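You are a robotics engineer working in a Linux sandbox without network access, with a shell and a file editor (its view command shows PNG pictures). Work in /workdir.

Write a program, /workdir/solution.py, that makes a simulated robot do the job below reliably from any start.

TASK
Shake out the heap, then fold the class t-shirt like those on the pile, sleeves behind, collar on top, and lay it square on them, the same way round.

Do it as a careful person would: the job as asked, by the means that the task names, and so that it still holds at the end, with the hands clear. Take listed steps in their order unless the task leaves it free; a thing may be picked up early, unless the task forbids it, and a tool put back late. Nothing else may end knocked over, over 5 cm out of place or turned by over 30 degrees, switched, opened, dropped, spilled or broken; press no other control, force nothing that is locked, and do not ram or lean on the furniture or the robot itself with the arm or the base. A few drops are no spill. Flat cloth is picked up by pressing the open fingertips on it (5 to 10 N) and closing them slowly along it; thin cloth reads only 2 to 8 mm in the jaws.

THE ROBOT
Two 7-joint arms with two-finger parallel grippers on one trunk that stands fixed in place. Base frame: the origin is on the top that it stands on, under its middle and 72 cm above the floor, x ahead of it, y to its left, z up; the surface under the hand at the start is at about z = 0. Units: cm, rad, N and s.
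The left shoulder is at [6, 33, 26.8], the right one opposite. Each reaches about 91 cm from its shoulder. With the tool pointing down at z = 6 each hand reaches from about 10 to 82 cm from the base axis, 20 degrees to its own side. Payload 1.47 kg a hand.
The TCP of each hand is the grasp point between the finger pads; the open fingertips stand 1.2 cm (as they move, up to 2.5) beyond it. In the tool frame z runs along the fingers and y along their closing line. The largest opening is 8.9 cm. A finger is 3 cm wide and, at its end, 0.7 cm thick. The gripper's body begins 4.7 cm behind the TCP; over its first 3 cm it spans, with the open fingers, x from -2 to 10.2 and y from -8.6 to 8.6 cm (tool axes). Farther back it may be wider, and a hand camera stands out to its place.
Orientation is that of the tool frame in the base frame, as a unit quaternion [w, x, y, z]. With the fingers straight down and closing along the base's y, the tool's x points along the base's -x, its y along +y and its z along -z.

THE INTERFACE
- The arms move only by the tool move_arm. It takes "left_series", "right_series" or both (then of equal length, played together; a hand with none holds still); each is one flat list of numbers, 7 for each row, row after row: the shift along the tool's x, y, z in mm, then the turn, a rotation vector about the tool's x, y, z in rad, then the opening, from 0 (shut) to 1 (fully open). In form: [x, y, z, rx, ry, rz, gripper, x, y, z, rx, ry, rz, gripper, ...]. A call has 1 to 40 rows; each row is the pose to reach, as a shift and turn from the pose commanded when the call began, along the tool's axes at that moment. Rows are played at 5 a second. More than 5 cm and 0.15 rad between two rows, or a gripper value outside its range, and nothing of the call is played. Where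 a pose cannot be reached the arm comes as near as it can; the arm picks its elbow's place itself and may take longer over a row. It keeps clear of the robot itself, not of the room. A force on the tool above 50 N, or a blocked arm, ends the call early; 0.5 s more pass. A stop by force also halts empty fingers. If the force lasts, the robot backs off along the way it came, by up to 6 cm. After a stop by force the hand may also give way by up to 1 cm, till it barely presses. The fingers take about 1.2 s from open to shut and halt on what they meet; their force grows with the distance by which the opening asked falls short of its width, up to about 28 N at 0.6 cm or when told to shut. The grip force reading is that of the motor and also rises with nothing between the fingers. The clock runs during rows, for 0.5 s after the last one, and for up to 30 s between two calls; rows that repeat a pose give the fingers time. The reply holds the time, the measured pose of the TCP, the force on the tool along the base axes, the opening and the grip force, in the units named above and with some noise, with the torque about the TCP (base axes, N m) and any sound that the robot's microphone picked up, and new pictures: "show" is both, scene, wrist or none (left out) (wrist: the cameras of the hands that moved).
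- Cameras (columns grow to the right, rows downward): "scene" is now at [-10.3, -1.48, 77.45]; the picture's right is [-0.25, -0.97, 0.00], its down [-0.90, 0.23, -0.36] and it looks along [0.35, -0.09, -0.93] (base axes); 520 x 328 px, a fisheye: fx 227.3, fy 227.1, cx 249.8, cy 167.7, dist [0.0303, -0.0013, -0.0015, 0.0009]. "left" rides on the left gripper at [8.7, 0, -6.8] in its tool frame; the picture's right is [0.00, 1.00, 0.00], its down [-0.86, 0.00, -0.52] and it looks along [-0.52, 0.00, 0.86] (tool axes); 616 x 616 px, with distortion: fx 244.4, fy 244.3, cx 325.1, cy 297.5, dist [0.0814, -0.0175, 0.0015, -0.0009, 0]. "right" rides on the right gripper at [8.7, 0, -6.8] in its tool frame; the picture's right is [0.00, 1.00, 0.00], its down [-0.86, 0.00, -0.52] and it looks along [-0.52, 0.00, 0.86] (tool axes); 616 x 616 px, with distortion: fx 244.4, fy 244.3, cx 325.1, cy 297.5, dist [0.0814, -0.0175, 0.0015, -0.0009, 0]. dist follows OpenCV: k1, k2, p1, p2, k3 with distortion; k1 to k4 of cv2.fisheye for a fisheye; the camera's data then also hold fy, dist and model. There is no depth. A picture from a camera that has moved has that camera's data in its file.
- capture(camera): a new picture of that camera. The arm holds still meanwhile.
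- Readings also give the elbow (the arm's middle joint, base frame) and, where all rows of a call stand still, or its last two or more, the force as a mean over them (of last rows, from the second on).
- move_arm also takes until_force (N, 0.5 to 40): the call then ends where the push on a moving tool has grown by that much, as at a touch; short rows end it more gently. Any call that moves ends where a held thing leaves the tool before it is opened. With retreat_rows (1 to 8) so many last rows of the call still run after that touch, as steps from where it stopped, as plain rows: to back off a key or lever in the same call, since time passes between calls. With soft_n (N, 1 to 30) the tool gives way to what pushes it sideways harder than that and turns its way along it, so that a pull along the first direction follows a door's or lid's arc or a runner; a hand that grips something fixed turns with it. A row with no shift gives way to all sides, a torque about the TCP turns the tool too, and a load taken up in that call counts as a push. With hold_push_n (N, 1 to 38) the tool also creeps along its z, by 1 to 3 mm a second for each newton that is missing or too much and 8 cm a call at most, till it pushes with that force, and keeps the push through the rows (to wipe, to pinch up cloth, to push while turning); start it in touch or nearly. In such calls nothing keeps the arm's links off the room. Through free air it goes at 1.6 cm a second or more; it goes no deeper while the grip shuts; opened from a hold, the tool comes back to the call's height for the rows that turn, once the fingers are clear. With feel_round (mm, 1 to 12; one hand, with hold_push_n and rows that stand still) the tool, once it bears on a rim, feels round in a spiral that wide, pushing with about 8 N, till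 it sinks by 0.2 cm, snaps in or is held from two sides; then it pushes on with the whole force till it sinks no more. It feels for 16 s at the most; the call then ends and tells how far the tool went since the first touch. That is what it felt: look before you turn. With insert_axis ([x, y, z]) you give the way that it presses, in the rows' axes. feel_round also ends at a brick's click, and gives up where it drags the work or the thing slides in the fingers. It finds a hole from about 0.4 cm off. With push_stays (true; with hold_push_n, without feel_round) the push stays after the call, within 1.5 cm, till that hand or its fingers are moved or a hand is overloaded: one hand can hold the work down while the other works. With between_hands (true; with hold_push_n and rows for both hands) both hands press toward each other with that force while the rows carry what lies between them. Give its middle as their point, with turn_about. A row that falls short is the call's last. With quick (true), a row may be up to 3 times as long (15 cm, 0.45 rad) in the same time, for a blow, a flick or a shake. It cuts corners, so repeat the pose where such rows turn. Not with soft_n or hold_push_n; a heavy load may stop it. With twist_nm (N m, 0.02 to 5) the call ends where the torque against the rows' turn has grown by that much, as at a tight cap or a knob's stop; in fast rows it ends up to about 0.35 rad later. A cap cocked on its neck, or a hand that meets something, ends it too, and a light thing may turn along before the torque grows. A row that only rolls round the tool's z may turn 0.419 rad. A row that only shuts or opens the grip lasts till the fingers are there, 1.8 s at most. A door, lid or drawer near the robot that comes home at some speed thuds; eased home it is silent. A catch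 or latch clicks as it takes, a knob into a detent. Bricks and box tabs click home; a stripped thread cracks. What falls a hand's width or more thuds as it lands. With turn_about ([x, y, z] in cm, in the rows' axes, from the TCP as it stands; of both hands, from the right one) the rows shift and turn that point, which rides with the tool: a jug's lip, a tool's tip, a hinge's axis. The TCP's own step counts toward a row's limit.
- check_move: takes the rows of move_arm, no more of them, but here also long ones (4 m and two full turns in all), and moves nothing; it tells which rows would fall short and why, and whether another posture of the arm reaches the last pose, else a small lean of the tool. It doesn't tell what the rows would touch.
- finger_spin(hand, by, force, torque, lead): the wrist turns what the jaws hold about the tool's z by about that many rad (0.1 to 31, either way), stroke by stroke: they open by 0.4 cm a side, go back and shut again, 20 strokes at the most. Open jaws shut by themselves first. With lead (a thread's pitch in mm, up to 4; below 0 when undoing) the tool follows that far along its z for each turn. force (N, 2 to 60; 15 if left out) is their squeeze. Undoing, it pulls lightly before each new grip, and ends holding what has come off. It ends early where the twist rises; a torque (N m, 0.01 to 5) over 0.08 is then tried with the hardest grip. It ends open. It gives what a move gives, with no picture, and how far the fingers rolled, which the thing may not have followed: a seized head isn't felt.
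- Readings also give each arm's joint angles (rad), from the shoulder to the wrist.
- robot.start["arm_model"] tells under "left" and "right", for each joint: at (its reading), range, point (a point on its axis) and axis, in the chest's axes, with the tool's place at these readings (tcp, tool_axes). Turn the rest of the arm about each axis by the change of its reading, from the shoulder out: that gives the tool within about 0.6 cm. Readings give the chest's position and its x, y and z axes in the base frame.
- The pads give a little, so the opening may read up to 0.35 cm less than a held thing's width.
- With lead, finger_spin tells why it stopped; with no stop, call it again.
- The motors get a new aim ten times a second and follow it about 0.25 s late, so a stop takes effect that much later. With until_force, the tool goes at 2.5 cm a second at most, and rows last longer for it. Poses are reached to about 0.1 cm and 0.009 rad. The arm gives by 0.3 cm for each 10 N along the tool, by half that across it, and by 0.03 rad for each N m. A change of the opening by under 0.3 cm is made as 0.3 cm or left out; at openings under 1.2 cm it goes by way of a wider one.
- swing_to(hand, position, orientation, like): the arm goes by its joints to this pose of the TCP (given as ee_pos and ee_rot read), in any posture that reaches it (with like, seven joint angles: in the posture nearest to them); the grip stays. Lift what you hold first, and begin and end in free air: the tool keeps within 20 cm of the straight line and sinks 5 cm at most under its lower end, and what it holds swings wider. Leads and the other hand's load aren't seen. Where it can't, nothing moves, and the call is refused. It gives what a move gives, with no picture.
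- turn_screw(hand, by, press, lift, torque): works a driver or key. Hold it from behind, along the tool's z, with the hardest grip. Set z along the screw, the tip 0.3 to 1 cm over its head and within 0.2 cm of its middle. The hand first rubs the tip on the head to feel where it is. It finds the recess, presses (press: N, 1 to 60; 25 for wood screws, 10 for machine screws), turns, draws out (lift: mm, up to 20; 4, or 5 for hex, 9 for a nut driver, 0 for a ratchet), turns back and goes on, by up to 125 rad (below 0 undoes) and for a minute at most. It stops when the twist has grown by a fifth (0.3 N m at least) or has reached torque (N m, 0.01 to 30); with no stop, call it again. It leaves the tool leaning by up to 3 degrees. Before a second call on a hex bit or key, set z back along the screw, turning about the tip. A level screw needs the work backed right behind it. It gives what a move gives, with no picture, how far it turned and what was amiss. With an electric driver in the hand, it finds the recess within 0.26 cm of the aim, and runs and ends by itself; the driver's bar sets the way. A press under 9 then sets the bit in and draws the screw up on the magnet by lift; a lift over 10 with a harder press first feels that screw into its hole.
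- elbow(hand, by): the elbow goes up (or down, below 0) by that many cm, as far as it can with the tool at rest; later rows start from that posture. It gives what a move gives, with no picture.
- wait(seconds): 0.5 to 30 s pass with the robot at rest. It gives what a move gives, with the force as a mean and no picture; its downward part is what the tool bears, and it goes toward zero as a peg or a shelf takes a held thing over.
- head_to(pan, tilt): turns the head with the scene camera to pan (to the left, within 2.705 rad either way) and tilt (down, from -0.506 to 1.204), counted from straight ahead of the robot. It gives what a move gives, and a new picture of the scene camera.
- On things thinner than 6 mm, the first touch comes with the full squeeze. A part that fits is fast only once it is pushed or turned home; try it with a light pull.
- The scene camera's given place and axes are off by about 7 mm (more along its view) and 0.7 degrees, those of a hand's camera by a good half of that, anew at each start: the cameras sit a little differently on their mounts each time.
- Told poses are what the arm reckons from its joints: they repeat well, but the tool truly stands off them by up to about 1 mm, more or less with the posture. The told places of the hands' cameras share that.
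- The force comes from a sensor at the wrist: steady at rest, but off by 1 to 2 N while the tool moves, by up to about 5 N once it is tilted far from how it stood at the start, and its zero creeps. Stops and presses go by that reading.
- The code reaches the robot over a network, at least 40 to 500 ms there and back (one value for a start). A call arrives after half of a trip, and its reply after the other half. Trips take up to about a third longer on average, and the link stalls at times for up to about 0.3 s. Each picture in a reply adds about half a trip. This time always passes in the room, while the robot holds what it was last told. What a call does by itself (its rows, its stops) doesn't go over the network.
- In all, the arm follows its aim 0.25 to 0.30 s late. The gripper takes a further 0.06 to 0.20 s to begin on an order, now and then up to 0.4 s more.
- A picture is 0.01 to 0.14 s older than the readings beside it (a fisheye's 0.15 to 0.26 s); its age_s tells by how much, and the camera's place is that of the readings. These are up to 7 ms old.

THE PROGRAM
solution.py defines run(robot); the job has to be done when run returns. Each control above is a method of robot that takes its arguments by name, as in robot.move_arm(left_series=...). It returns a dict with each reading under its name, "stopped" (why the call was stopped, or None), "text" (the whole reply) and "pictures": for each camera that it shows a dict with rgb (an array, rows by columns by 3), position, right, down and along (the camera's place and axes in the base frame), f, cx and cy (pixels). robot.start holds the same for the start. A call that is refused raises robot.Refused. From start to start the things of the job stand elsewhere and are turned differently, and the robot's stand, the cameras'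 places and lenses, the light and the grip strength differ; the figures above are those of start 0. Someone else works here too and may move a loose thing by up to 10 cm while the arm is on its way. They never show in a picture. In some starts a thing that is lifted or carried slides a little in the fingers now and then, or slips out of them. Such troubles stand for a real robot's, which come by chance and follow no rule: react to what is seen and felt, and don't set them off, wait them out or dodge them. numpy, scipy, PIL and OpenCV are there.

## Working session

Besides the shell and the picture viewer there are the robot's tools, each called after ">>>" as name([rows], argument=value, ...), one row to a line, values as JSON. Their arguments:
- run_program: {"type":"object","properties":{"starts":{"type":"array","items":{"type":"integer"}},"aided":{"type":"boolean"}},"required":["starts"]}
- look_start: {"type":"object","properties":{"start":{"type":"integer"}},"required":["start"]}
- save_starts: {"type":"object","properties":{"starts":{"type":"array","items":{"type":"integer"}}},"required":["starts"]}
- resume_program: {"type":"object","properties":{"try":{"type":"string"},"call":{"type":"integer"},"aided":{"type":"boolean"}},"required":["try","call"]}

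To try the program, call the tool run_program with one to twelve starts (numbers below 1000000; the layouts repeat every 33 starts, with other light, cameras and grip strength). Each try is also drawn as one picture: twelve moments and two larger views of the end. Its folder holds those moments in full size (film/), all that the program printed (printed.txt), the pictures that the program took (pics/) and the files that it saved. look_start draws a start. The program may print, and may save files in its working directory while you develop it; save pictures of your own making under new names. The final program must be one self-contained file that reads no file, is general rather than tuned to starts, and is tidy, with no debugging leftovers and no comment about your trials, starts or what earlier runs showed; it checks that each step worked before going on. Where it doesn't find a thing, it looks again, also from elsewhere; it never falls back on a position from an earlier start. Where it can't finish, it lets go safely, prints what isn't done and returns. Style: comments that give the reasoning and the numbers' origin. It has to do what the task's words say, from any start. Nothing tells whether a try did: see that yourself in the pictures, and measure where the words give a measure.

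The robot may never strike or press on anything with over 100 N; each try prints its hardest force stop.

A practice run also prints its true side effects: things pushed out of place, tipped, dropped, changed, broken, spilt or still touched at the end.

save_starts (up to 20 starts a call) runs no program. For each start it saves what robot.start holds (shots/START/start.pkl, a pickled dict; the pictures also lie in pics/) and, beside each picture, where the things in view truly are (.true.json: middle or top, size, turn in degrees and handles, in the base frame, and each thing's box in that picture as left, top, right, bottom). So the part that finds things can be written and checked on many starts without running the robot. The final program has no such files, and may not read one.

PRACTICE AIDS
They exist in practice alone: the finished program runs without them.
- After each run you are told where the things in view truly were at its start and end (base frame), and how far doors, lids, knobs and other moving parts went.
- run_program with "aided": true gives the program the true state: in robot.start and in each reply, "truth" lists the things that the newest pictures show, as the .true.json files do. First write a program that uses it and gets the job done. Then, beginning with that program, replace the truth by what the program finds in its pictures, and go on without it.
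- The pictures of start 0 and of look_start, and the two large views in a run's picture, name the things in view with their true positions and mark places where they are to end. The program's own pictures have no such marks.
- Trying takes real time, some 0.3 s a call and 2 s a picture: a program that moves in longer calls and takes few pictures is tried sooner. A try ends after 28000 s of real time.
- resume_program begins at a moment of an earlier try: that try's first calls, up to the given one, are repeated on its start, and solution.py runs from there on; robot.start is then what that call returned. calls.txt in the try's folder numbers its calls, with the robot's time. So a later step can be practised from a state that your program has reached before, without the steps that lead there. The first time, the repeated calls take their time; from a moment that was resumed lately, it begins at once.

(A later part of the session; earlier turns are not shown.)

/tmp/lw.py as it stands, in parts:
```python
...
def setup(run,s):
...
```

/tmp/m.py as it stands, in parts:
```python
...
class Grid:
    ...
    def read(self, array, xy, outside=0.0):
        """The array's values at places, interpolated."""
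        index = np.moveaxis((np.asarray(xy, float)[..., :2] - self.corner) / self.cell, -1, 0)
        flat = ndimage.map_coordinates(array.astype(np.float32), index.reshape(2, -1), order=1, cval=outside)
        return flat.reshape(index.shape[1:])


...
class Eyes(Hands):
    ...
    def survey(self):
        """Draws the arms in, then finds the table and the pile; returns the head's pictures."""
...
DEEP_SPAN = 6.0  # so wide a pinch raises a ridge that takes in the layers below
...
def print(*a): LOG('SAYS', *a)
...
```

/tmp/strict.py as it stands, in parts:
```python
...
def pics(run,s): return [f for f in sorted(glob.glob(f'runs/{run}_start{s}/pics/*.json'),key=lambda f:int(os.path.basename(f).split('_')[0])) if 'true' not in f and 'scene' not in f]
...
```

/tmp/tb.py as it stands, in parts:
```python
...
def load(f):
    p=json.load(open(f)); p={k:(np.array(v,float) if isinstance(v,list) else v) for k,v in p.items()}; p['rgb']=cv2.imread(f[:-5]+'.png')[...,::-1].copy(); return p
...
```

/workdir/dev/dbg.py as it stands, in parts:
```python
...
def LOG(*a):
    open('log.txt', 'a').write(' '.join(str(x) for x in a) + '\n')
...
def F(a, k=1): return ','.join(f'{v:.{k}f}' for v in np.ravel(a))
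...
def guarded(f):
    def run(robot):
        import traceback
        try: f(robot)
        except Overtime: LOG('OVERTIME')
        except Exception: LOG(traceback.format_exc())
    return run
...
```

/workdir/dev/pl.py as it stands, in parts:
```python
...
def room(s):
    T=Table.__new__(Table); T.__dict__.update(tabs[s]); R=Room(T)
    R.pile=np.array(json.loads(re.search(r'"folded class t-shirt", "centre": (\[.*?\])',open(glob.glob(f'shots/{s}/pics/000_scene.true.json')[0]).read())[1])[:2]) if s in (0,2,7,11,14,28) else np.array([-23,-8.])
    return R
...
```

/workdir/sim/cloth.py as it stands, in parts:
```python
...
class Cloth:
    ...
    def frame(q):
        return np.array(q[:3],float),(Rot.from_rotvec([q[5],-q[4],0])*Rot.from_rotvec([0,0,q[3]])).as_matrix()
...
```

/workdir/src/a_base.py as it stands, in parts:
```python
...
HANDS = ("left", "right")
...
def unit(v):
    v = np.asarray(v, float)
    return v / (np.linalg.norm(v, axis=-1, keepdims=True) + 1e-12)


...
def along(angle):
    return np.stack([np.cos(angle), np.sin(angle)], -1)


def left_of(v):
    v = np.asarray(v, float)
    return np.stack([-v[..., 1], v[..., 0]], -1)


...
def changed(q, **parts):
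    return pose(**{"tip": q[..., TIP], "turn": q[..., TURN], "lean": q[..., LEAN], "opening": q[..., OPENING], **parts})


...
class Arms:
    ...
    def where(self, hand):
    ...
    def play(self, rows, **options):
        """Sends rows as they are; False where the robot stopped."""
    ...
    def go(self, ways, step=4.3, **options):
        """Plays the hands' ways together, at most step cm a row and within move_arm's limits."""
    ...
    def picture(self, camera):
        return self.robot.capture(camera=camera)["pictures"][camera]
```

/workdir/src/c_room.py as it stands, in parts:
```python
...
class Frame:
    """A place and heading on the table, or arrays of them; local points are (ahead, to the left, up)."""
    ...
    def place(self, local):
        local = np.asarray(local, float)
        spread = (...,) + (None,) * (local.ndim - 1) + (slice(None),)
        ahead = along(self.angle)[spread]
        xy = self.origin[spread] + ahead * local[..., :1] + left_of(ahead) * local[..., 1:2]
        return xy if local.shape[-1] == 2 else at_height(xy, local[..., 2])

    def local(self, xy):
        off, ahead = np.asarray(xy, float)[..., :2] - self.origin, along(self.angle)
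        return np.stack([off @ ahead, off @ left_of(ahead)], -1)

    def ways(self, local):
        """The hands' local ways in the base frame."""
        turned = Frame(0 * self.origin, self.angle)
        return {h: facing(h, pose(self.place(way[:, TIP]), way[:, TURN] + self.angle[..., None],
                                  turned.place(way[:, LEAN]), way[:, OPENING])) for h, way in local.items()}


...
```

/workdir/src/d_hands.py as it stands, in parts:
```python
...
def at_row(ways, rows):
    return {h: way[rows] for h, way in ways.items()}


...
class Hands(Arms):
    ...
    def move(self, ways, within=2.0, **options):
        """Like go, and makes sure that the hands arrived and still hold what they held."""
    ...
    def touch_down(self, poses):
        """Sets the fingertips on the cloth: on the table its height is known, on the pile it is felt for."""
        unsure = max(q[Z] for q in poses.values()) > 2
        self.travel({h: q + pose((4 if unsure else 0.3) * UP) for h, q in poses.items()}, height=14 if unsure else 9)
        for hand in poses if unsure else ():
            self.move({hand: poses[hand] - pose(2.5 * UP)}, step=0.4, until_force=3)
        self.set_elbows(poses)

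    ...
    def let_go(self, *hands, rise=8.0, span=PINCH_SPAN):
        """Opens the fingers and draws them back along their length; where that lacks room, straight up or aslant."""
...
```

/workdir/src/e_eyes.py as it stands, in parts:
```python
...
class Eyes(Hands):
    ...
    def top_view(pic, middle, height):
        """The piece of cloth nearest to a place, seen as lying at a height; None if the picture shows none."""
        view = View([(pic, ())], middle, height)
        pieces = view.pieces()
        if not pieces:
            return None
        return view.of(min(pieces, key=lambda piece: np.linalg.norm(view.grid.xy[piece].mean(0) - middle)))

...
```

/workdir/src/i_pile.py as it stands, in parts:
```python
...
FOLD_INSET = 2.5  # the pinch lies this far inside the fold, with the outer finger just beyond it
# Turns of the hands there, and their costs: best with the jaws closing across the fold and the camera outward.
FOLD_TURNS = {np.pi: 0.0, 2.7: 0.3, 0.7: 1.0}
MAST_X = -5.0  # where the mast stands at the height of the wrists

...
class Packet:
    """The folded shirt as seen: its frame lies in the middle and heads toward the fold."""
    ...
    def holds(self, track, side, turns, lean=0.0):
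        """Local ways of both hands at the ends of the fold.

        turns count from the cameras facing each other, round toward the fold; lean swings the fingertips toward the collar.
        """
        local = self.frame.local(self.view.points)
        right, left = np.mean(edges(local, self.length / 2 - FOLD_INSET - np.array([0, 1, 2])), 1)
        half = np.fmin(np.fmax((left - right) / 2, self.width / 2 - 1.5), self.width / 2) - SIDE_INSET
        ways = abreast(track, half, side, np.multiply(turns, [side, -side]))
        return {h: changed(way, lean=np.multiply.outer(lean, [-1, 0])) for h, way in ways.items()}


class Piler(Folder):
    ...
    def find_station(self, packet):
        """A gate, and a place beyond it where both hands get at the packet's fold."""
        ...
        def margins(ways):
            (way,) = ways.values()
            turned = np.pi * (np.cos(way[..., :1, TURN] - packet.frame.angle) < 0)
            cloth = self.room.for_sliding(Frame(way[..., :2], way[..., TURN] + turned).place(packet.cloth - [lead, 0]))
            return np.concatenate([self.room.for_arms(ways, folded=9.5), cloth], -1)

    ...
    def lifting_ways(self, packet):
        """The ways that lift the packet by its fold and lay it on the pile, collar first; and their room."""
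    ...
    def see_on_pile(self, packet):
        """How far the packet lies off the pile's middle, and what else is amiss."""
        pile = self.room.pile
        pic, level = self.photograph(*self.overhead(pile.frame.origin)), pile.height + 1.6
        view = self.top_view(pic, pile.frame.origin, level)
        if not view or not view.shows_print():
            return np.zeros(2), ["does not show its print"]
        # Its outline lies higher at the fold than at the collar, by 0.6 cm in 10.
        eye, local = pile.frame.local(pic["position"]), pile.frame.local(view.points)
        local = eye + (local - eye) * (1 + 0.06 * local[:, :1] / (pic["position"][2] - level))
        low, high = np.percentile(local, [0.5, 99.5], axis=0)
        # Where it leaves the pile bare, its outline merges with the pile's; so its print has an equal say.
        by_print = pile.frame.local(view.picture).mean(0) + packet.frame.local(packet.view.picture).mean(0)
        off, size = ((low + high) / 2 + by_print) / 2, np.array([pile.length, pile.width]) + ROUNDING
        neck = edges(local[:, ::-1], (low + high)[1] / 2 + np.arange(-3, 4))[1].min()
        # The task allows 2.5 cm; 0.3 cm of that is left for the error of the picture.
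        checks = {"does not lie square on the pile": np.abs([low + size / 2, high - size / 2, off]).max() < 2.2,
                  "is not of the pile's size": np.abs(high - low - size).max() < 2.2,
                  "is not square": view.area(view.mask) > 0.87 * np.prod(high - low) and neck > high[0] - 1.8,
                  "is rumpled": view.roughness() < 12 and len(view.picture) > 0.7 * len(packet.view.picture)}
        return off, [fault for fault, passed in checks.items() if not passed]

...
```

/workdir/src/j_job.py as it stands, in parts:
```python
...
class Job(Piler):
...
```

```bash
cd /workdir; python3 - <<'E'
import sys; sys.path.insert(0,'/tmp'); from ed import *
sub('i_pile.py','''# Turns of the hands there, and their costs: best with the jaws closing across the fold and the camera outward.
FOLD_TURNS = {np.pi: 0.0, 2.7: 0.3, 0.7: 1.0}
''','''# Turns of the hands there, and their costs. The jaws close across the fold, or aslant from the packet's side,
# so that they take in the side's tucked layers. The camera stands outward, or inward where the mast is in its way.
FOLD_TURNS = {np.pi: 0.0, 2.7: 0.3, 2.7 - np.pi: 1.0}
''')
sub('i_pile.py','''        low, high = np.percentile(local, [0.5, 99.5], axis=0)
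''','''        low, high = np.percentile(local, [0.5, 99.5], axis=0)
        extent = np.ptp(np.percentile(local, [0.05, 99.95], axis=0), axis=0)  # with bulges and the collar's tips
''')
sub('i_pile.py','''np.abs(high - low - size).max() < 2.2,''','''np.abs(extent - size).max() < 2.3,''')
sub('i_pile.py','''        # The task allows 2.5 cm; 0.3 cm of that is left for the error of the picture.''','''        # The task allows 2.5 cm; 0.2 to 0.3 cm of that is left for the error of the picture.''')
E
cat > /tmp/lw4.py <<'E'
import sys,re,os; sys.path.insert(0,'/tmp')
from lw import *
np.set_printoptions(linewidth=220,precision=1,suppress=True)
for run in sys.argv[1:]:
  for s,(pile,mid,neck) in eval(open(f'/tmp/d{run}.txt').read()).items():
    j,pk=setup(run,int(s)); ways,room=j.lifting_ways(pk)
    L,R=ways['left'],ways['right']; fr=j.room.pile.frame
    fs=pics(run,s); pic=load(fs[-1]); level=7.85
    v=Eyes.top_view(pic,fr.origin,level); eye=fr.local(pic['position']); loc=fr.local(v.points)
    loc=eye+(loc-eye)*(1+.06*loc[:,:1]/(pic['position'][2]-level)); 
    def T(a,b,k): 
        inward=(b-a)[k,:2]; fold=left_of(inward)*np.sign(left_of((b-a)[0,:2])@along(pk.frame.angle)); c=along(a[k,3]); return np.arctan2(c@unit(fold),c@unit(inward))
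    m=j.margins(ways)
    seen=j.room.pile
    print(run,s,'L%2d'%(s%33),'room %.1f'%room,'turn L',np.array([T(L,R,k) for k in (0,3,8,15)]),'R',np.array([T(R,L,k) for k in (0,3,8,15)]),'lean %.1f %.1f'%tuple(np.linalg.norm(w[8,4:6]) for w in (L,R)),'eachother',m[[0,1,3,8,12,15],-1],'ext',np.ptp(np.percentile(loc,[.05,99.95],axis=0),axis=0),np.ptp(np.percentile(loc,[.5,99.5],axis=0),axis=0))
E
OMP_NUM_THREADS=1 python3 /tmp/lw4.py 034 > /tmp/o1.txt & OMP_NUM_THREADS=1 python3 /tmp/lw4.py 033; wait; cat /tmp/o1.txt; grep -h "^pile" runs/031*/log.txt; sed -n 1,200p src/e_eyes.py | grep -n "def survey" -A32
```

```text
033 206 L 8 room 1.4 turn L [3.1 3.1 3.1 3.1] R [2.7 2.7 2.7 2.7] lean 1.0 0.7 eachother [1.5 1.5 2.2 2.1 1.6 1.5] ext [24.2 20.1] [23.2 19.4]
033 215 L17 room 1.3 turn L [ 3.1 -3.1 -3.1 -3.1] R [2.7 2.7 2.7 2.7] lean 0.7 0.7 eachother [1.4 2.  1.8 1.5 1.5 1.5] ext [23.5 18.6] [22.5 18. ]
033 221 L23 room -0.3 turn L [3.1 3.1 2.9 3.1] R [3.  3.  3.1 3.1] lean 1.1 0.8 eachother [1.3 2.7 3.2 2.5 1.7 1.6] ext [23.  17.7] [22.1 17. ]
033 226 L28 room 0.9 turn L [2.7 2.7 2.6 2.7] R [ 3.1  3.1 -3.1 -3.1] lean 0.2 0.1 eachother [1.4 2.5 1.7 1.5 1.7 1.5] ext [22.8 19.1] [21.9 18.5]
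033 229 L31 room -0.4 turn L [2.7 2.7 2.7 2.7] R [2.8 2.8 2.7 2.7] lean 1.2 0.3 eachother [1.1 1.4 2.8 1.5 1.9 1.4] ext [22.3 17.5] [21.5 17.1]
033 207 L 9 room 0.6 turn L [2.7 2.7 2.5 2.7] R [ 2.9  3.  -3.1 -3.1] lean 1.1 0.2 eachother [1.3 1.3 3.4 1.5 1.7 1.5] ext [23.5 19.1] [22.7 18.2]
033 212 L14 room 1.0 turn L [2.7 2.7 2.6 2.7] R [ 3.   3.  -3.1 -3.1] lean 0.7 0.4 eachother [1.5 1.5 1.5 1.6 1.6 1.5] ext [23.7 19.1] [22.8 18.5]
033 230 L32 room 0.9 turn L [3.1 3.1 3.  3.1] R [ 3.   3.   3.1 -3.1] lean 1.1 0.7 eachother [1.5 1.7 2.4 1.5 2.  1.5] ext [22.5 17.8] [21.6 17.3]
033 200 L 2 room 0.6 turn L [2.7 2.7 2.5 2.7] R [ 2.9  3.  -3.1 -3.1] lean 1.1 1.0 eachother [1.4 1.4 2.8 1.5 1.6 1.5] ext [23. 17.] [21.9 16.6]
033 218 L20 room 0.9 turn L [2.7 2.7 2.6 2.7] R [ 2.9  3.   3.1 -3.1] lean 1.1 1.1 eachother [1.5 1.4 2.5 1.5 1.6 1.4] ext [24.  19.4] [23.  18.8]
033 224 L26 room 1.3 turn L [ 3.1  3.   3.1 -3.1] R [-3.1 -3.1 -3.1 -3.1] lean 0.9 0.7 eachother [1.8 3.2 3.1 2.  1.6 1.5] ext [22.8 19.2] [22.  18.6]
033 211 L13 room 0.6 turn L [2.7 2.7 2.7 2.7] R [2.8 2.8 2.7 2.7] lean 1.1 0.9 eachother [1.8 1.4 2.5 1.5 1.6 1.5] ext [22.5 18.8] [21.7 18.1]
034 198 L 0 room 1.0 turn L [2.7 2.7 2.6 2.7] R [ 3.   3.  -3.1 -3.1] lean 1.0 0.7 eachother [1.4 1.5 1.5 1.5 1.6 1.5] ext [22.3 17.4] [21.5 16.8]
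034 199 L 1 room 0.1 turn L [-0.5 -0.5 -0.5 -0.5] R [2.7 2.7 2.7 2.7] lean 0.8 0.8 eachother [1.2 1.4 1.6 1.4 1.5 1.5] ext [23.9 18.2] [22.7 17.7]
034 201 L 3 room -0.0 turn L [-0.5 -0.5 -0.7 -0.5] R [3.  3.  3.1 3.1] lean 1.1 0.8 eachother [1.2 1.8 1.6 1.3 1.7 1.4] ext [23.2 21.2] [21.9 20.4]
034 202 L 4 room 0.0 turn L [2.7 2.7 2.5 2.7] R [ 2.9  2.9 -3.1 -3.1] lean 1.1 1.1 eachother [1.3 1.4 2.2 1.4 1.6 1.5] ext [23.6 18.8] [22.4 18.2]
034 203 L 5 room -0.7 turn L [-0.5 -0.5 -0.7 -0.5] R [2.7 2.7 2.8 2.7] lean 1.0 1.0 eachother [1.  1.4 2.  1.1 1.5 1.5] ext [23.7 21.7] [22.5 20.8]
034 204 L 6 room 1.2 turn L [3.1 3.1 3.  3.1] R [2.7 2.7 2.7 2.7] lean 1.1 0.7 eachother [1.5 1.6 1.6 1.5 2.  1.5] ext [24.4 19.2] [23.4 18.7]
034 205 L 7 room 0.5 turn L [2.7 2.7 2.6 2.7] R [-3.1 -3.1 -3.1  3.1] lean 0.2 0.1 eachother [1.4 1.5 1.5 1.7 1.5 1.5] ext [21.7 18.7] [21.2 18. ]
034 208 L10 room -0.0 turn L [2.7 2.7 2.5 2.7] R [-3.1 -3.1 -3.1  3.1] lean 1.1 0.8 eachother [2.2 5.1 2.2 1.5 1.5 1.5] ext [24.9 20.9] [23.9 20. ]
034 214 L16 room 1.2 turn L [2.7 2.7 2.7 2.7] R [2.7 2.7 2.7 2.7] lean 1.1 0.6 eachother [1.5 1.5 1.8 1.5 1.5 1.5] ext [22.4 18.9] [21.5 18.3]
034 217 L19 room 0.1 turn L [2.7 2.7 2.4 2.7] R [ 2.9  3.  -3.1 -3.1] lean 1.1 0.9 eachother [1.5 1.3 2.3 1.5 1.6 1.5] ext [23.9 18.3] [23.  17.9]
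034 223 L25 room 1.4 turn L [3.1 3.1 3.1 3.1] R [2.7 2.7 2.7 2.7] lean 1.1 1.0 eachother [1.5 1.5 3.5 1.5 2.  2.1] ext [23.5 19.9] [22.7 19.2]
034 227 L29 room -0.2 turn L [2.7 2.7 2.6 2.7] R [ 2.9  2.9 -3.1 -3.1] lean 1.2 0.4 eachother [1.2 1.4 2.9 1.8 1.8 1.5] ext [24.  18.8] [23.2 18.1]
pile
pile -19.4,-16.4 -68.7 21.2,17.4,5.9
pile -19.3,-16.3 -70.3 21.2,17.5,5.9
pile
pile -20.2,-6.9 -39.8 21.3,19.1,5.9
pile -20.5,-6.3 -38.7 21.7,17.6,5.9
pile -20.1,-7.1 -38.7 22.0,17.6,5.9
pile
pile -19.5,-10.5 -14.0 21.9,18.0,5.9
pile -19.6,-10.5 -14.0 21.8,18.0,5.9
pile 30.5,-9.5 -135.0 21.3,17.6,5.8
pile
pile -23.3,-7.6 -45.0 21.2,17.4,5.9
pile -23.5,-7.5 -45.0 21.2,17.3,5.9
pile -23.4,-7.3 -46.6 21.1,17.5,5.9
pile
pile -27.4,-9.4 -67.4 20.5,17.1,5.9
pile -27.5,-9.3 -66.8 20.6,17.0,5.9
pile
pile -22.0,-10.0 -45.0 21.4,17.4,5.9
pile -22.0,-9.9 -45.0 21.4,17.3,5.9
pile -22.1,-9.9 -45.0 21.4,17.3,5.9
pile
pile -18.4,-12.5 -59.0 20.9,17.5,5.9
pile -18.4,-12.5 -58.0 21.1,17.4,5.9
pile -18.4,-12.5 -59.0 21.0,17.4,5.9
pile
pile
pile -26.3,-2.0 -27.6 21.3,17.7,5.9
pile -25.9,-2.2 -27.3 21.1,17.4,5.9
pile
pile -21.9,-5.9 -25.9 21.4,17.8,5.9
pile -22.7,-5.5 -26.6 21.2,17.7,5.9
pile
pile -21.3,-7.6 -45.0 20.6,17.0,5.9
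pile -20.3,-7.9 -45.0 20.7,17.1,5.9
pile -20.3,-7.9 -45.0 20.5,17.1,5.9
pile
pile -22.2,-8.7 -33.7 20.7,17.2,5.9
pile -22.2,-8.5 -33.7 20.7,17.2,5.9
pile -22.3,-8.5 -33.7 20.7,17.3,5.9
146:    def survey(self):
147-        """Draws the arms in, then finds the table and the pile; returns the head's pictures."""
148-        self.go({h: way[1:] for h, way in self.rows_through(
149-            {h: self.route(h, self.where(h), self.parked(h), 43) for h in HANDS}).items()}, step=8, quick=True)
150-        self.set_elbows({h: self.where(h) for h in HANDS})
151-        for turn in (0.0, 0.4, -0.4):
152-            sights = self.look_round(turn)
153-            self.room = Room(Table(sights))
154-            # The pile is the squarest piece of cloth.
155-            for points in sorted(self.cloth_on_table(sights), key=lambda points: -len(points) / np.prod(box(points)[2:])):
156-                self.room.pile = self.measure_pile(points.mean(0))
157-                if self.room.pile:
158-                    return sights
159-            self.travel({})
160-        raise Setback("no pile of folded shirts is to be seen")
```

```bash
cd /workdir; python3 - <<'E'
import sys; sys.path.insert(0,'/tmp'); from ed import *
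sub('i_pile.py','''        extent = np.ptp(np.percentile(local, [0.05, 99.95], axis=0), axis=0)  # with bulges and the collar's tips
''','''        extent = [high[0] - low[0], np.ptp(np.percentile(local[:, 1], [0.05, 99.95]))]  # a side that bellies out counts in full
''')
sub('i_pile.py','''np.abs(extent - size).max() < 2.3,''','''np.abs(extent - size).max() < 2.2,''')
sub('i_pile.py','''0.2 to 0.3 cm of that''','''0.3 cm of that''')
sub('i_pile.py','''2.7 - np.pi: 1.0}''','''2.7 - np.pi: 1.3}''')
E
cat > /tmp/lw5.py <<'E'
import sys,re,os; sys.path.insert(0,'/tmp')
from lw import *
np.set_printoptions(linewidth=220,precision=1,suppress=True)
rng=np.random.default_rng(1)
for arg in sys.argv[1:]:
    run,s,*p=arg.split(':'); j,pk=setup(run,int(s)); 
    if p: p=eval(p[0]); j.room.pile.frame=Frame(p[:2],np.radians(p[2]))
    P0,F0,V0=j.room.pile.frame,pk.frame,pk.view
    for k in range(5):
        d=(k>0)*rng.normal(0,1,3); j.room.pile.frame=Frame(P0.origin+.5*d[:2],P0.angle+.02*d[2])
        ways,room=j.lifting_ways(pk); L,R=ways['left'],ways['right']
        def T(a,b,k): 
            inward=(b-a)[k,:2]; fold=left_of(inward)*np.sign(left_of((b-a)[0,:2])@along(pk.frame.angle)); c=along(a[k,3]); return np.arctan2(c@unit(fold),c@unit(inward))
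        print(arg,'room %.1f'%room,'turn L',np.array([T(L,R,k) for k in (0,8)]),'R',np.array([T(R,L,k) for k in (0,8)]),'lean %.1f %.1f'%tuple(np.linalg.norm(w[8,4:6]) for w in (L,R)),j.margins(ways).min(-1))
E
OMP_NUM_THREADS=1 python3 /tmp/lw5.py 034:201 034:199 "034:201:(-18.4,-12.5,-59)" > /tmp/o1.txt & OMP_NUM_THREADS=1 python3 /tmp/lw5.py 034:203 034:208 "034:227:(-16.3,-10.3,-51)"; wait; cat /tmp/o1.txt
```

```text
034:203 room -0.7 turn L [-0.5 -0.7] R [2.7 2.8] lean 1.0 1.0 [-0.7  1.4  1.5  1.5  1.4  1.4  1.5  1.4  0.9  1.2  1.4  1.3  1.5  1.4  1.4  1.5]
034:203 room -0.8 turn L [-0.5 -0.6] R [2.7 2.7] lean 0.8 0.9 [-0.8  1.4  1.5  1.5  1.4  1.5  1.5  1.5  0.1  0.6  0.7  1.3  1.4  1.5  1.4  1.5]
034:203 room -0.8 turn L [-0.5 -0.5] R [2.7 2.7] lean 0.8 0.8 [-0.8  1.4  1.5  1.5  1.4  1.5  1.5  1.3 -0.   0.2  0.5  1.   1.5  1.5  1.4  1.4]
034:203 room -0.4 turn L [-0.5 -0.7] R [2.9 3.1] lean 1.1 0.9 [-0.4  1.5  1.5  1.5  1.4  1.5  1.5  2.   0.9  1.2  1.4  1.4  1.5  1.5  1.4  1.4]
034:203 room -0.7 turn L [-0.5 -0.7] R [2.7 2.8] lean 0.9 0.8 [-0.7  1.4  1.5  1.5  1.4  1.5  1.5  1.4  0.7  1.1  1.2  1.3  1.4  1.3  1.4  1.4]
034:208 room -0.0 turn L [2.7 2.5] R [-3.1 -3.1] lean 1.1 0.8 [-0.   1.3  1.5  1.5  1.5  1.5  1.4  1.5  0.9  1.4  1.6  1.5  1.5  1.6  1.5  1.5]
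034:208 room -0.0 turn L [2.7 2.5] R [-3.1 -3.1] lean 1.1 0.7 [-0.   1.3  1.5  1.5  1.5  1.5  1.4  1.5  1.   1.4  1.7  1.5  1.5  1.5  1.5  1.5]
034:208 room -0.0 turn L [2.7 2.6] R [-3.1 -3.1] lean 1.1 0.7 [-0.   1.5  1.5  1.5  1.5  1.5  1.3  1.5  1.   1.4  1.7  1.5  1.5  1.6  1.5  1.5]
034:208 room -0.1 turn L [2.7 2.5] R [-3.1 -3.1] lean 1.0 0.7 [-0.1  1.3  1.5  1.5  1.4  1.5  1.5  1.5  1.3  1.4  1.6  1.5  1.5  1.6  1.5  1.5]
034:208 room -0.1 turn L [2.7 2.5] R [-3.1 -3.1] lean 1.1 0.6 [-0.1  1.   1.5  1.5  1.4  1.5  1.4  1.6  1.   1.4  1.7  1.5  1.5  1.7  1.5  1.5]
034:227:(-16.3,-10.3,-51) room -1.3 turn L [2.8 2.6] R [ 2.9 -3.1] lean 1.2 0.9 [-0.5  1.4  1.5  1.5  1.2  1.5  1.8  1.  -1.1 -1.3  0.3  1.4  1.9  1.9  1.7  1.6]
034:227:(-16.3,-10.3,-51) room -0.7 turn L [-0.5 -0.7] R [2.7 2.8] lean 1.1 1.1 [-0.7  1.5  1.5  1.5  1.2  1.4  1.4  0.8  1.1  1.4  0.9  1.2  1.1  1.5  1.4  1.4]
034:227:(-16.3,-10.3,-51) room -0.8 turn L [-0.5 -0.6] R [2.7 2.8] lean 1.1 1.1 [-0.8  1.5  1.5  1.5  1.3  1.4  1.4  1.   1.2  1.2  1.2  1.4  1.5  1.5  1.5  1.4]
034:227:(-16.3,-10.3,-51) room -1.1 turn L [2.8 2.5] R [ 2.9 -3.1] lean 1.2 1.0 [-0.3  1.5  1.5  1.5  1.3  1.4  1.5  1.3 -0.8 -1.1  0.4  1.4  1.8  1.5  2.1  1.5]
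034:227:(-16.3,-10.3,-51) room -1.2 turn L [2.7 2.6] R [ 2.9 -3.1] lean 1.2 1.0 [-0.4  1.4  1.5  1.5  1.4  1.5  2.4  1.3 -1.  -1.2 -0.1  1.3  1.5  1.5  1.5  1.6]
034:201 room -0.0 turn L [-0.5 -0.7] R [3.  3.1] lean 1.1 0.8 [-0.   1.5  1.5  1.5  1.4  1.5  1.4  1.5  1.1  1.3  1.4  1.3  1.5  1.5  1.5  1.4]
034:201 room -0.1 turn L [-0.5 -0.6] R [ 3.  -3.1] lean 1.1 1.0 [-0.1  1.5  1.5  1.5  1.4  1.5  1.4  1.5  1.1  1.3  1.4  1.3  1.4  1.5  1.4  1.4]
034:201 room 0.0 turn L [-0.5 -0.6] R [2.9 3.1] lean 1.1 1.1 [0.  1.5 1.5 1.5 1.4 1.5 1.5 1.4 1.1 1.4 1.4 1.5 1.5 1.5 1.5 1.4]
034:201 room 0.0 turn L [-0.5 -0.7] R [ 3.  -3.1] lean 1.0 0.8 [0.  1.5 1.5 1.5 1.4 1.6 1.5 1.4 1.1 1.3 1.2 1.5 1.4 1.5 1.4 1.4]
034:201 room -0.1 turn L [-0.5 -0.6] R [ 3.  -3.1] lean 1.1 0.9 [-0.1  1.5  1.5  1.5  1.4  1.5  1.4  1.5  1.1  1.3  1.4  1.4  1.4  1.5  1.4  1.4]
034:199 room -0.4 turn L [2.7 2.7] R [2.7 2.7] lean 1.2 1.0 [ 0.1  1.4  1.5  1.5  1.2  1.5  1.7  1.4 -0.4 -0.4  1.1  1.5  1.7  1.8  1.4  1.4]
034:199 room -0.5 turn L [2.7 2.7] R [2.7 2.7] lean 1.2 0.7 [ 0.1  1.4  1.5  1.5  1.2  1.5  1.4  1.6 -0.5 -0.5  0.8  1.4  1.5  1.6  1.4  1.4]
034:199 room -0.1 turn L [2.7 2.7] R [2.7 2.7] lean 1.2 1.1 [ 0.1  1.4  1.5  1.5  1.   1.5  1.7  1.4 -0.  -0.1  1.4  1.5  1.6  1.7  1.4  1.4]
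034:199 room 0.1 turn L [2.7 2.6] R [2.7 2.7] lean 1.2 0.5 [0.2 1.4 1.5 1.5 1.4 1.5 1.4 1.4 0.1 0.2 1.  1.5 1.7 1.6 1.4 1.5]
034:199 room -0.3 turn L [2.7 2.7] R [2.7 2.7] lean 1.2 1.0 [ 0.1  1.4  1.5  1.5  1.3  1.5  1.7  1.4 -0.3 -0.2  1.2  1.6  1.7  1.8  1.5  1.4]
034:201:(-18.4,-12.5,-59) room 0.2 turn L [-0.5 -0.5] R [2.9 3.1] lean 1.1 1.1 [0.2 1.5 1.5 1.5 1.5 1.5 1.5 1.4 1.3 1.3 1.4 1.5 1.5 1.5 1.5 1.4]
034:201:(-18.4,-12.5,-59) room -0.0 turn L [-0.5 -0.5] R [3.  3.1] lean 1.1 1.1 [-0.   1.5  1.5  1.5  1.3  1.4  1.5  1.4  1.1  1.3  1.5  1.5  1.4  1.5  1.4  1.4]
034:201:(-18.4,-12.5,-59) room 0.2 turn L [-0.5 -0.5] R [3.  3.1] lean 1.1 1.1 [0.2 1.5 1.5 1.5 1.3 1.7 1.6 1.4 1.2 1.4 1.4 1.5 1.5 1.5 1.5 1.4]
034:201:(-18.4,-12.5,-59) room 0.1 turn L [-0.5 -0.6] R [3.  3.1] lean 1.1 1.0 [0.1 1.5 1.5 1.5 1.4 1.6 1.5 1.4 1.2 1.4 1.4 1.5 1.5 1.5 1.5 1.4]
034:201:(-18.4,-12.5,-59) room 0.2 turn L [-0.5 -0.5] R [2.9 3.1] lean 1.1 1.1 [0.2 1.4 1.5 1.5 1.5 1.6 1.5 1.4 1.1 1.3 1.4 1.5 1.5 1.5 1.5 1.4]
```

```bash
cd /workdir; cp -r src old/src035; cat > solution.py <<'E'
import glob
exec(''.join(open(f).read() for f in sorted(glob.glob('/workdir/old/src035/*.py'))) + open('/workdir/dev/dbg.py').read())
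def dry(robot):
    LIMIT[0] = 800
    j = Job(robot); j.survey()
    j.check_grips = lambda: None
    class V: pass
    def fake(fr):
        v = V(); v.points = fr.place(np.stack(np.meshgrid(np.arange(-12.5, 12.6, .25), np.arange(-8.3, 8.4, .25)), -1).reshape(-1, 2))
        return Packet(v, fr)
    st = j.find_station(fake(Frame((20, 0), 0)))[1]
    pk = fake(st)
    ways, room = j.lifting_ways(pk)
    for h in HANDS: LOG('plan', h, F(ways[h][0]), '|', F(ways[h][8]), '|', F(ways[h][-1]))
    LOG('margins', F(j.margins(ways).min(-1)), 'each other', F(j.margins(ways)[:, -1]))
    def err(tag, k): LOG('ERR', tag, *[F((j.where(h) - ways[h][k])[:6], 2) for h in HANDS], j.now['stopped'])
    j.ahead.update(ways)
    j.touch_down({h: changed(q, opening=DEEP_SPAN) for h, q in at_row(ways, 0).items()}); err('down', 0)
    j.play({h: changed(j.where(h), opening=np.array([6, 6, 4, 2, 0.])) for h in HANDS}, hold_push_n=7); err('pinch', 0)
    j.holding |= set(HANDS)
    j.go(at_row(ways, 1)); err('lifted', 1)
    for part, step, k in ((slice(2, 4), 3, 3), (slice(4, 9), 3, 8), (slice(9, None), 2, 15)):
        j.move(at_row(ways, part), within=4.0, step=step); err(str(k), k)
    j.let_go(*HANDS, span=DEEP_SPAN)
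run = guarded(dry)
E
```

```text
(no output)
```

>>> run_program(starts=[3,36,5,38,24,57,15,10])

```text
start 3: the program ran to its end; ended at 84 s after 41 calls; force stops 0; side effects: none; picture: runs/035_start3/film.png
truly, at the start (base frame, cm): teal class t-shirt middle [29.6, 9.5, 3.2], its own corners (two of the hem, then the upper outer ends) [[23.9, 15.0, 0.1], [29.4, 10.2, 0.1], [25.7, -0.9, 0.1], [31.5, 18.7, 0.1]], the middle of its top edge [33.6, 1.8, 0.5], 21% lying open
truly, at the end (base frame, cm): teal class t-shirt middle [29.6, 9.5, 3.2], its own corners (two of the hem, then the upper outer ends) [[23.9, 15.0, 0.1], [29.4, 10.2, 0.1], [25.7, -0.9, 0.1], [31.5, 18.7, 0.1]], the middle of its top edge [33.6, 1.8, 0.5], 21% lying open; folded class t-shirt middle [-20.0, -16.3, 5.2], turned -160.0 degrees; folded class t-shirt middle [-19.9, -16.0, 3.1], turned -159.0 degrees; folded class t-shirt middle [-20.0, -16.4, 1.0], turned -161.0 degrees

start 36: the program ran to its end; ended at 91 s after 38 calls; force stops 0; side effects: none; picture: runs/035_start36/film.png
truly, at the start (base frame, cm): teal class t-shirt middle [29.6, 9.5, 3.2], its own corners (two of the hem, then the upper outer ends) [[23.9, 15.0, 0.1], [29.4, 10.2, 0.1], [25.7, -0.9, 0.1], [31.5, 18.7, 0.1]], the middle of its top edge [33.6, 1.8, 0.5], 21% lying open
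truly, at the end (base frame, cm): teal class t-shirt middle [29.6, 9.5, 3.2], its own corners (two of the hem, then the upper outer ends) [[23.9, 15.0, 0.1], [29.4, 10.2, 0.1], [25.7, -0.9, 0.1], [31.5, 18.7, 0.1]], the middle of its top edge [33.6, 1.8, 0.5], 21% lying open; folded class t-shirt middle [-20.0, -16.3, 5.2], turned -160.0 degrees; folded class t-shirt middle [-19.9, -16.0, 3.1], turned -159.0 degrees; folded class t-shirt middle [-20.0, -16.4, 1.0], turned -161.0 degrees

start 5: the program ran to its end; ended at 93 s after 49 calls; force stops 0; side effects: none; picture: runs/035_start5/film.png
truly, at the start (base frame, cm): teal class t-shirt middle [26.0, 4.0, 3.2], its own corners (two of the hem, then the upper outer ends) [[21.2, 10.3, 0.1], [26.0, 4.8, 0.1], [20.6, -5.6, 0.1], [29.3, 12.9, 0.1]], the middle of its top edge [28.9, -4.2, 0.5], 21% lying open
truly, at the end (base frame, cm): teal class t-shirt middle [26.0, 4.0, 3.2], its own corners (two of the hem, then the upper outer ends) [[21.2, 10.3, 0.1], [26.0, 4.8, 0.1], [20.6, -5.6, 0.1], [29.3, 12.9, 0.1]], the middle of its top edge [28.9, -4.2, 0.5], 21% lying open; folded class t-shirt middle [-19.7, -14.2, 5.2], turned -164.0 degrees; folded class t-shirt middle [-19.6, -13.9, 3.1], turned -163.0 degrees; folded class t-shirt middle [-19.8, -14.3, 1.0], turned -165.0 degrees

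start 38: the program ran to its end; ended at 75 s after 41 calls; force stops 0; side effects: none; picture: runs/035_start38/film.png
truly, at the start (base frame, cm): teal class t-shirt middle [26.0, 4.0, 3.2], its own corners (two of the hem, then the upper outer ends) [[21.2, 10.3, 0.1], [26.0, 4.8, 0.1], [20.6, -5.6, 0.1], [29.3, 12.9, 0.1]], the middle of its top edge [28.9, -4.2, 0.5], 21% lying open
truly, at the end (base frame, cm): teal class t-shirt middle [26.0, 4.0, 3.2], its own corners (two of the hem, then the upper outer ends) [[21.2, 10.3, 0.1], [26.0, 4.8, 0.1], [20.6, -5.6, 0.1], [29.3, 12.9, 0.1]], the middle of its top edge [28.9, -4.2, 0.5], 21% lying open; folded class t-shirt middle [-19.7, -14.2, 5.2], turned -164.0 degrees; folded class t-shirt middle [-19.6, -13.9, 3.1], turned -163.0 degrees; folded class t-shirt middle [-19.9, -14.3, 1.0], turned -165.0 degrees

start 24: the program ran to its end; ended at 99 s after 49 calls; force stops 0; side effects: none; picture: runs/035_start24/film.png
truly, at the start (base frame, cm): teal class t-shirt middle [16.6, 9.1, 3.2], its own corners (two of the hem, then the upper outer ends) [[12.9, 16.1, 0.1], [16.6, 9.9, 0.1], [9.6, 0.5, 0.1], [21.3, 17.3, 0.1]], the middle of its top edge [18.0, 0.5, 0.5], 21% lying open
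truly, at the end (base frame, cm): teal class t-shirt middle [16.6, 9.1, 3.2], its own corners (two of the hem, then the upper outer ends) [[12.9, 16.1, 0.1], [16.6, 9.9, 0.1], [9.6, 0.5, 0.1], [21.3, 17.3, 0.1]], the middle of its top edge [18.0, 0.5, 0.5], 21% lying open; folded class t-shirt middle [-18.7, -12.6, 5.2], turned -149.0 degrees; folded class t-shirt middle [-19.1, -13.0, 3.1], turned -148.0 degrees; folded class t-shirt middle [-19.1, -13.3, 1.0], turned -150.0 degrees

start 57: the program ran to its end; ended at 92 s after 39 calls; force stops 0; side effects: none; picture: runs/035_start57/film.png
truly, at the start (base frame, cm): teal class t-shirt middle [16.6, 9.1, 3.2], its own corners (two of the hem, then the upper outer ends) [[12.9, 16.1, 0.1], [16.6, 9.8, 0.1], [9.6, 0.5, 0.1], [21.4, 17.3, 0.1]], the middle of its top edge [18.0, 0.5, 0.5], 21% lying open
truly, at the end (base frame, cm): teal class t-shirt middle [16.6, 9.1, 3.2], its own corners (two of the hem, then the upper outer ends) [[12.9, 16.1, 0.1], [16.6, 9.8, 0.1], [9.6, 0.5, 0.1], [21.4, 17.3, 0.1]], the middle of its top edge [18.0, 0.5, 0.5], 21% lying open; folded class t-shirt middle [-18.7, -12.5, 5.2], turned -149.0 degrees; folded class t-shirt middle [-19.1, -12.9, 3.1], turned -148.0 degrees; folded class t-shirt middle [-19.1, -13.3, 1.0], turned -150.0 degrees

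start 15: the program ran to its end; ended at 84 s after 46 calls; force stops 0; side effects: none; picture: runs/035_start15/film.png
truly, at the start (base frame, cm): teal class t-shirt middle [17.3, 8.0, 3.2], its own corners (two of the hem, then the upper outer ends) [[9.8, 10.4, 0.1], [16.8, 8.5, 0.1], [18.3, -3.0, 0.1], [15.0, 17.1, 0.1]], the middle of its top edge [24.3, 2.8, 0.5], 21% lying open
truly, at the end (base frame, cm): teal class t-shirt middle [17.3, 8.0, 3.2], its own corners (two of the hem, then the upper outer ends) [[9.8, 10.4, 0.1], [16.8, 8.5, 0.1], [18.3, -3.0, 0.1], [15.0, 17.1, 0.1]], the middle of its top edge [24.3, 2.8, 0.5], 21% lying open; folded class t-shirt middle [-16.3, -10.3, 5.2], turned -141.0 degrees; folded class t-shirt middle [-16.6, -10.7, 3.1], turned -140.0 degrees; folded class t-shirt middle [-16.7, -11.3, 1.0], turned -142.0 degrees

start 10: the program ran to its end; ended at 98 s after 47 calls; force stops 0; side effects: none; picture: runs/035_start10/film.png
truly, at the start (base frame, cm): teal class t-shirt middle [16.6, 11.2, 3.2], its own corners (two of the hem, then the upper outer ends) [[9.7, 15.2, 0.1], [16.2, 11.9, 0.1], [15.3, 0.3, 0.1], [16.3, 20.7, 0.1]], the middle of its top edge [22.3, 4.7, 0.5], 21% lying open
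truly, at the end (base frame, cm): teal class t-shirt middle [16.6, 11.2, 3.2], its own corners (two of the hem, then the upper outer ends) [[9.7, 15.2, 0.1], [16.2, 11.9, 0.1], [15.3, 0.3, 0.1], [16.3, 20.7, 0.1]], the middle of its top edge [22.3, 4.7, 0.5], 21% lying open; folded class t-shirt middle [-23.4, -3.1, 5.2], turned -156.0 degrees; folded class t-shirt middle [-23.5, -3.1, 3.1], turned -155.0 degrees; folded class t-shirt middle [-23.6, -3.5, 1.0], turned -157.0 degrees
```

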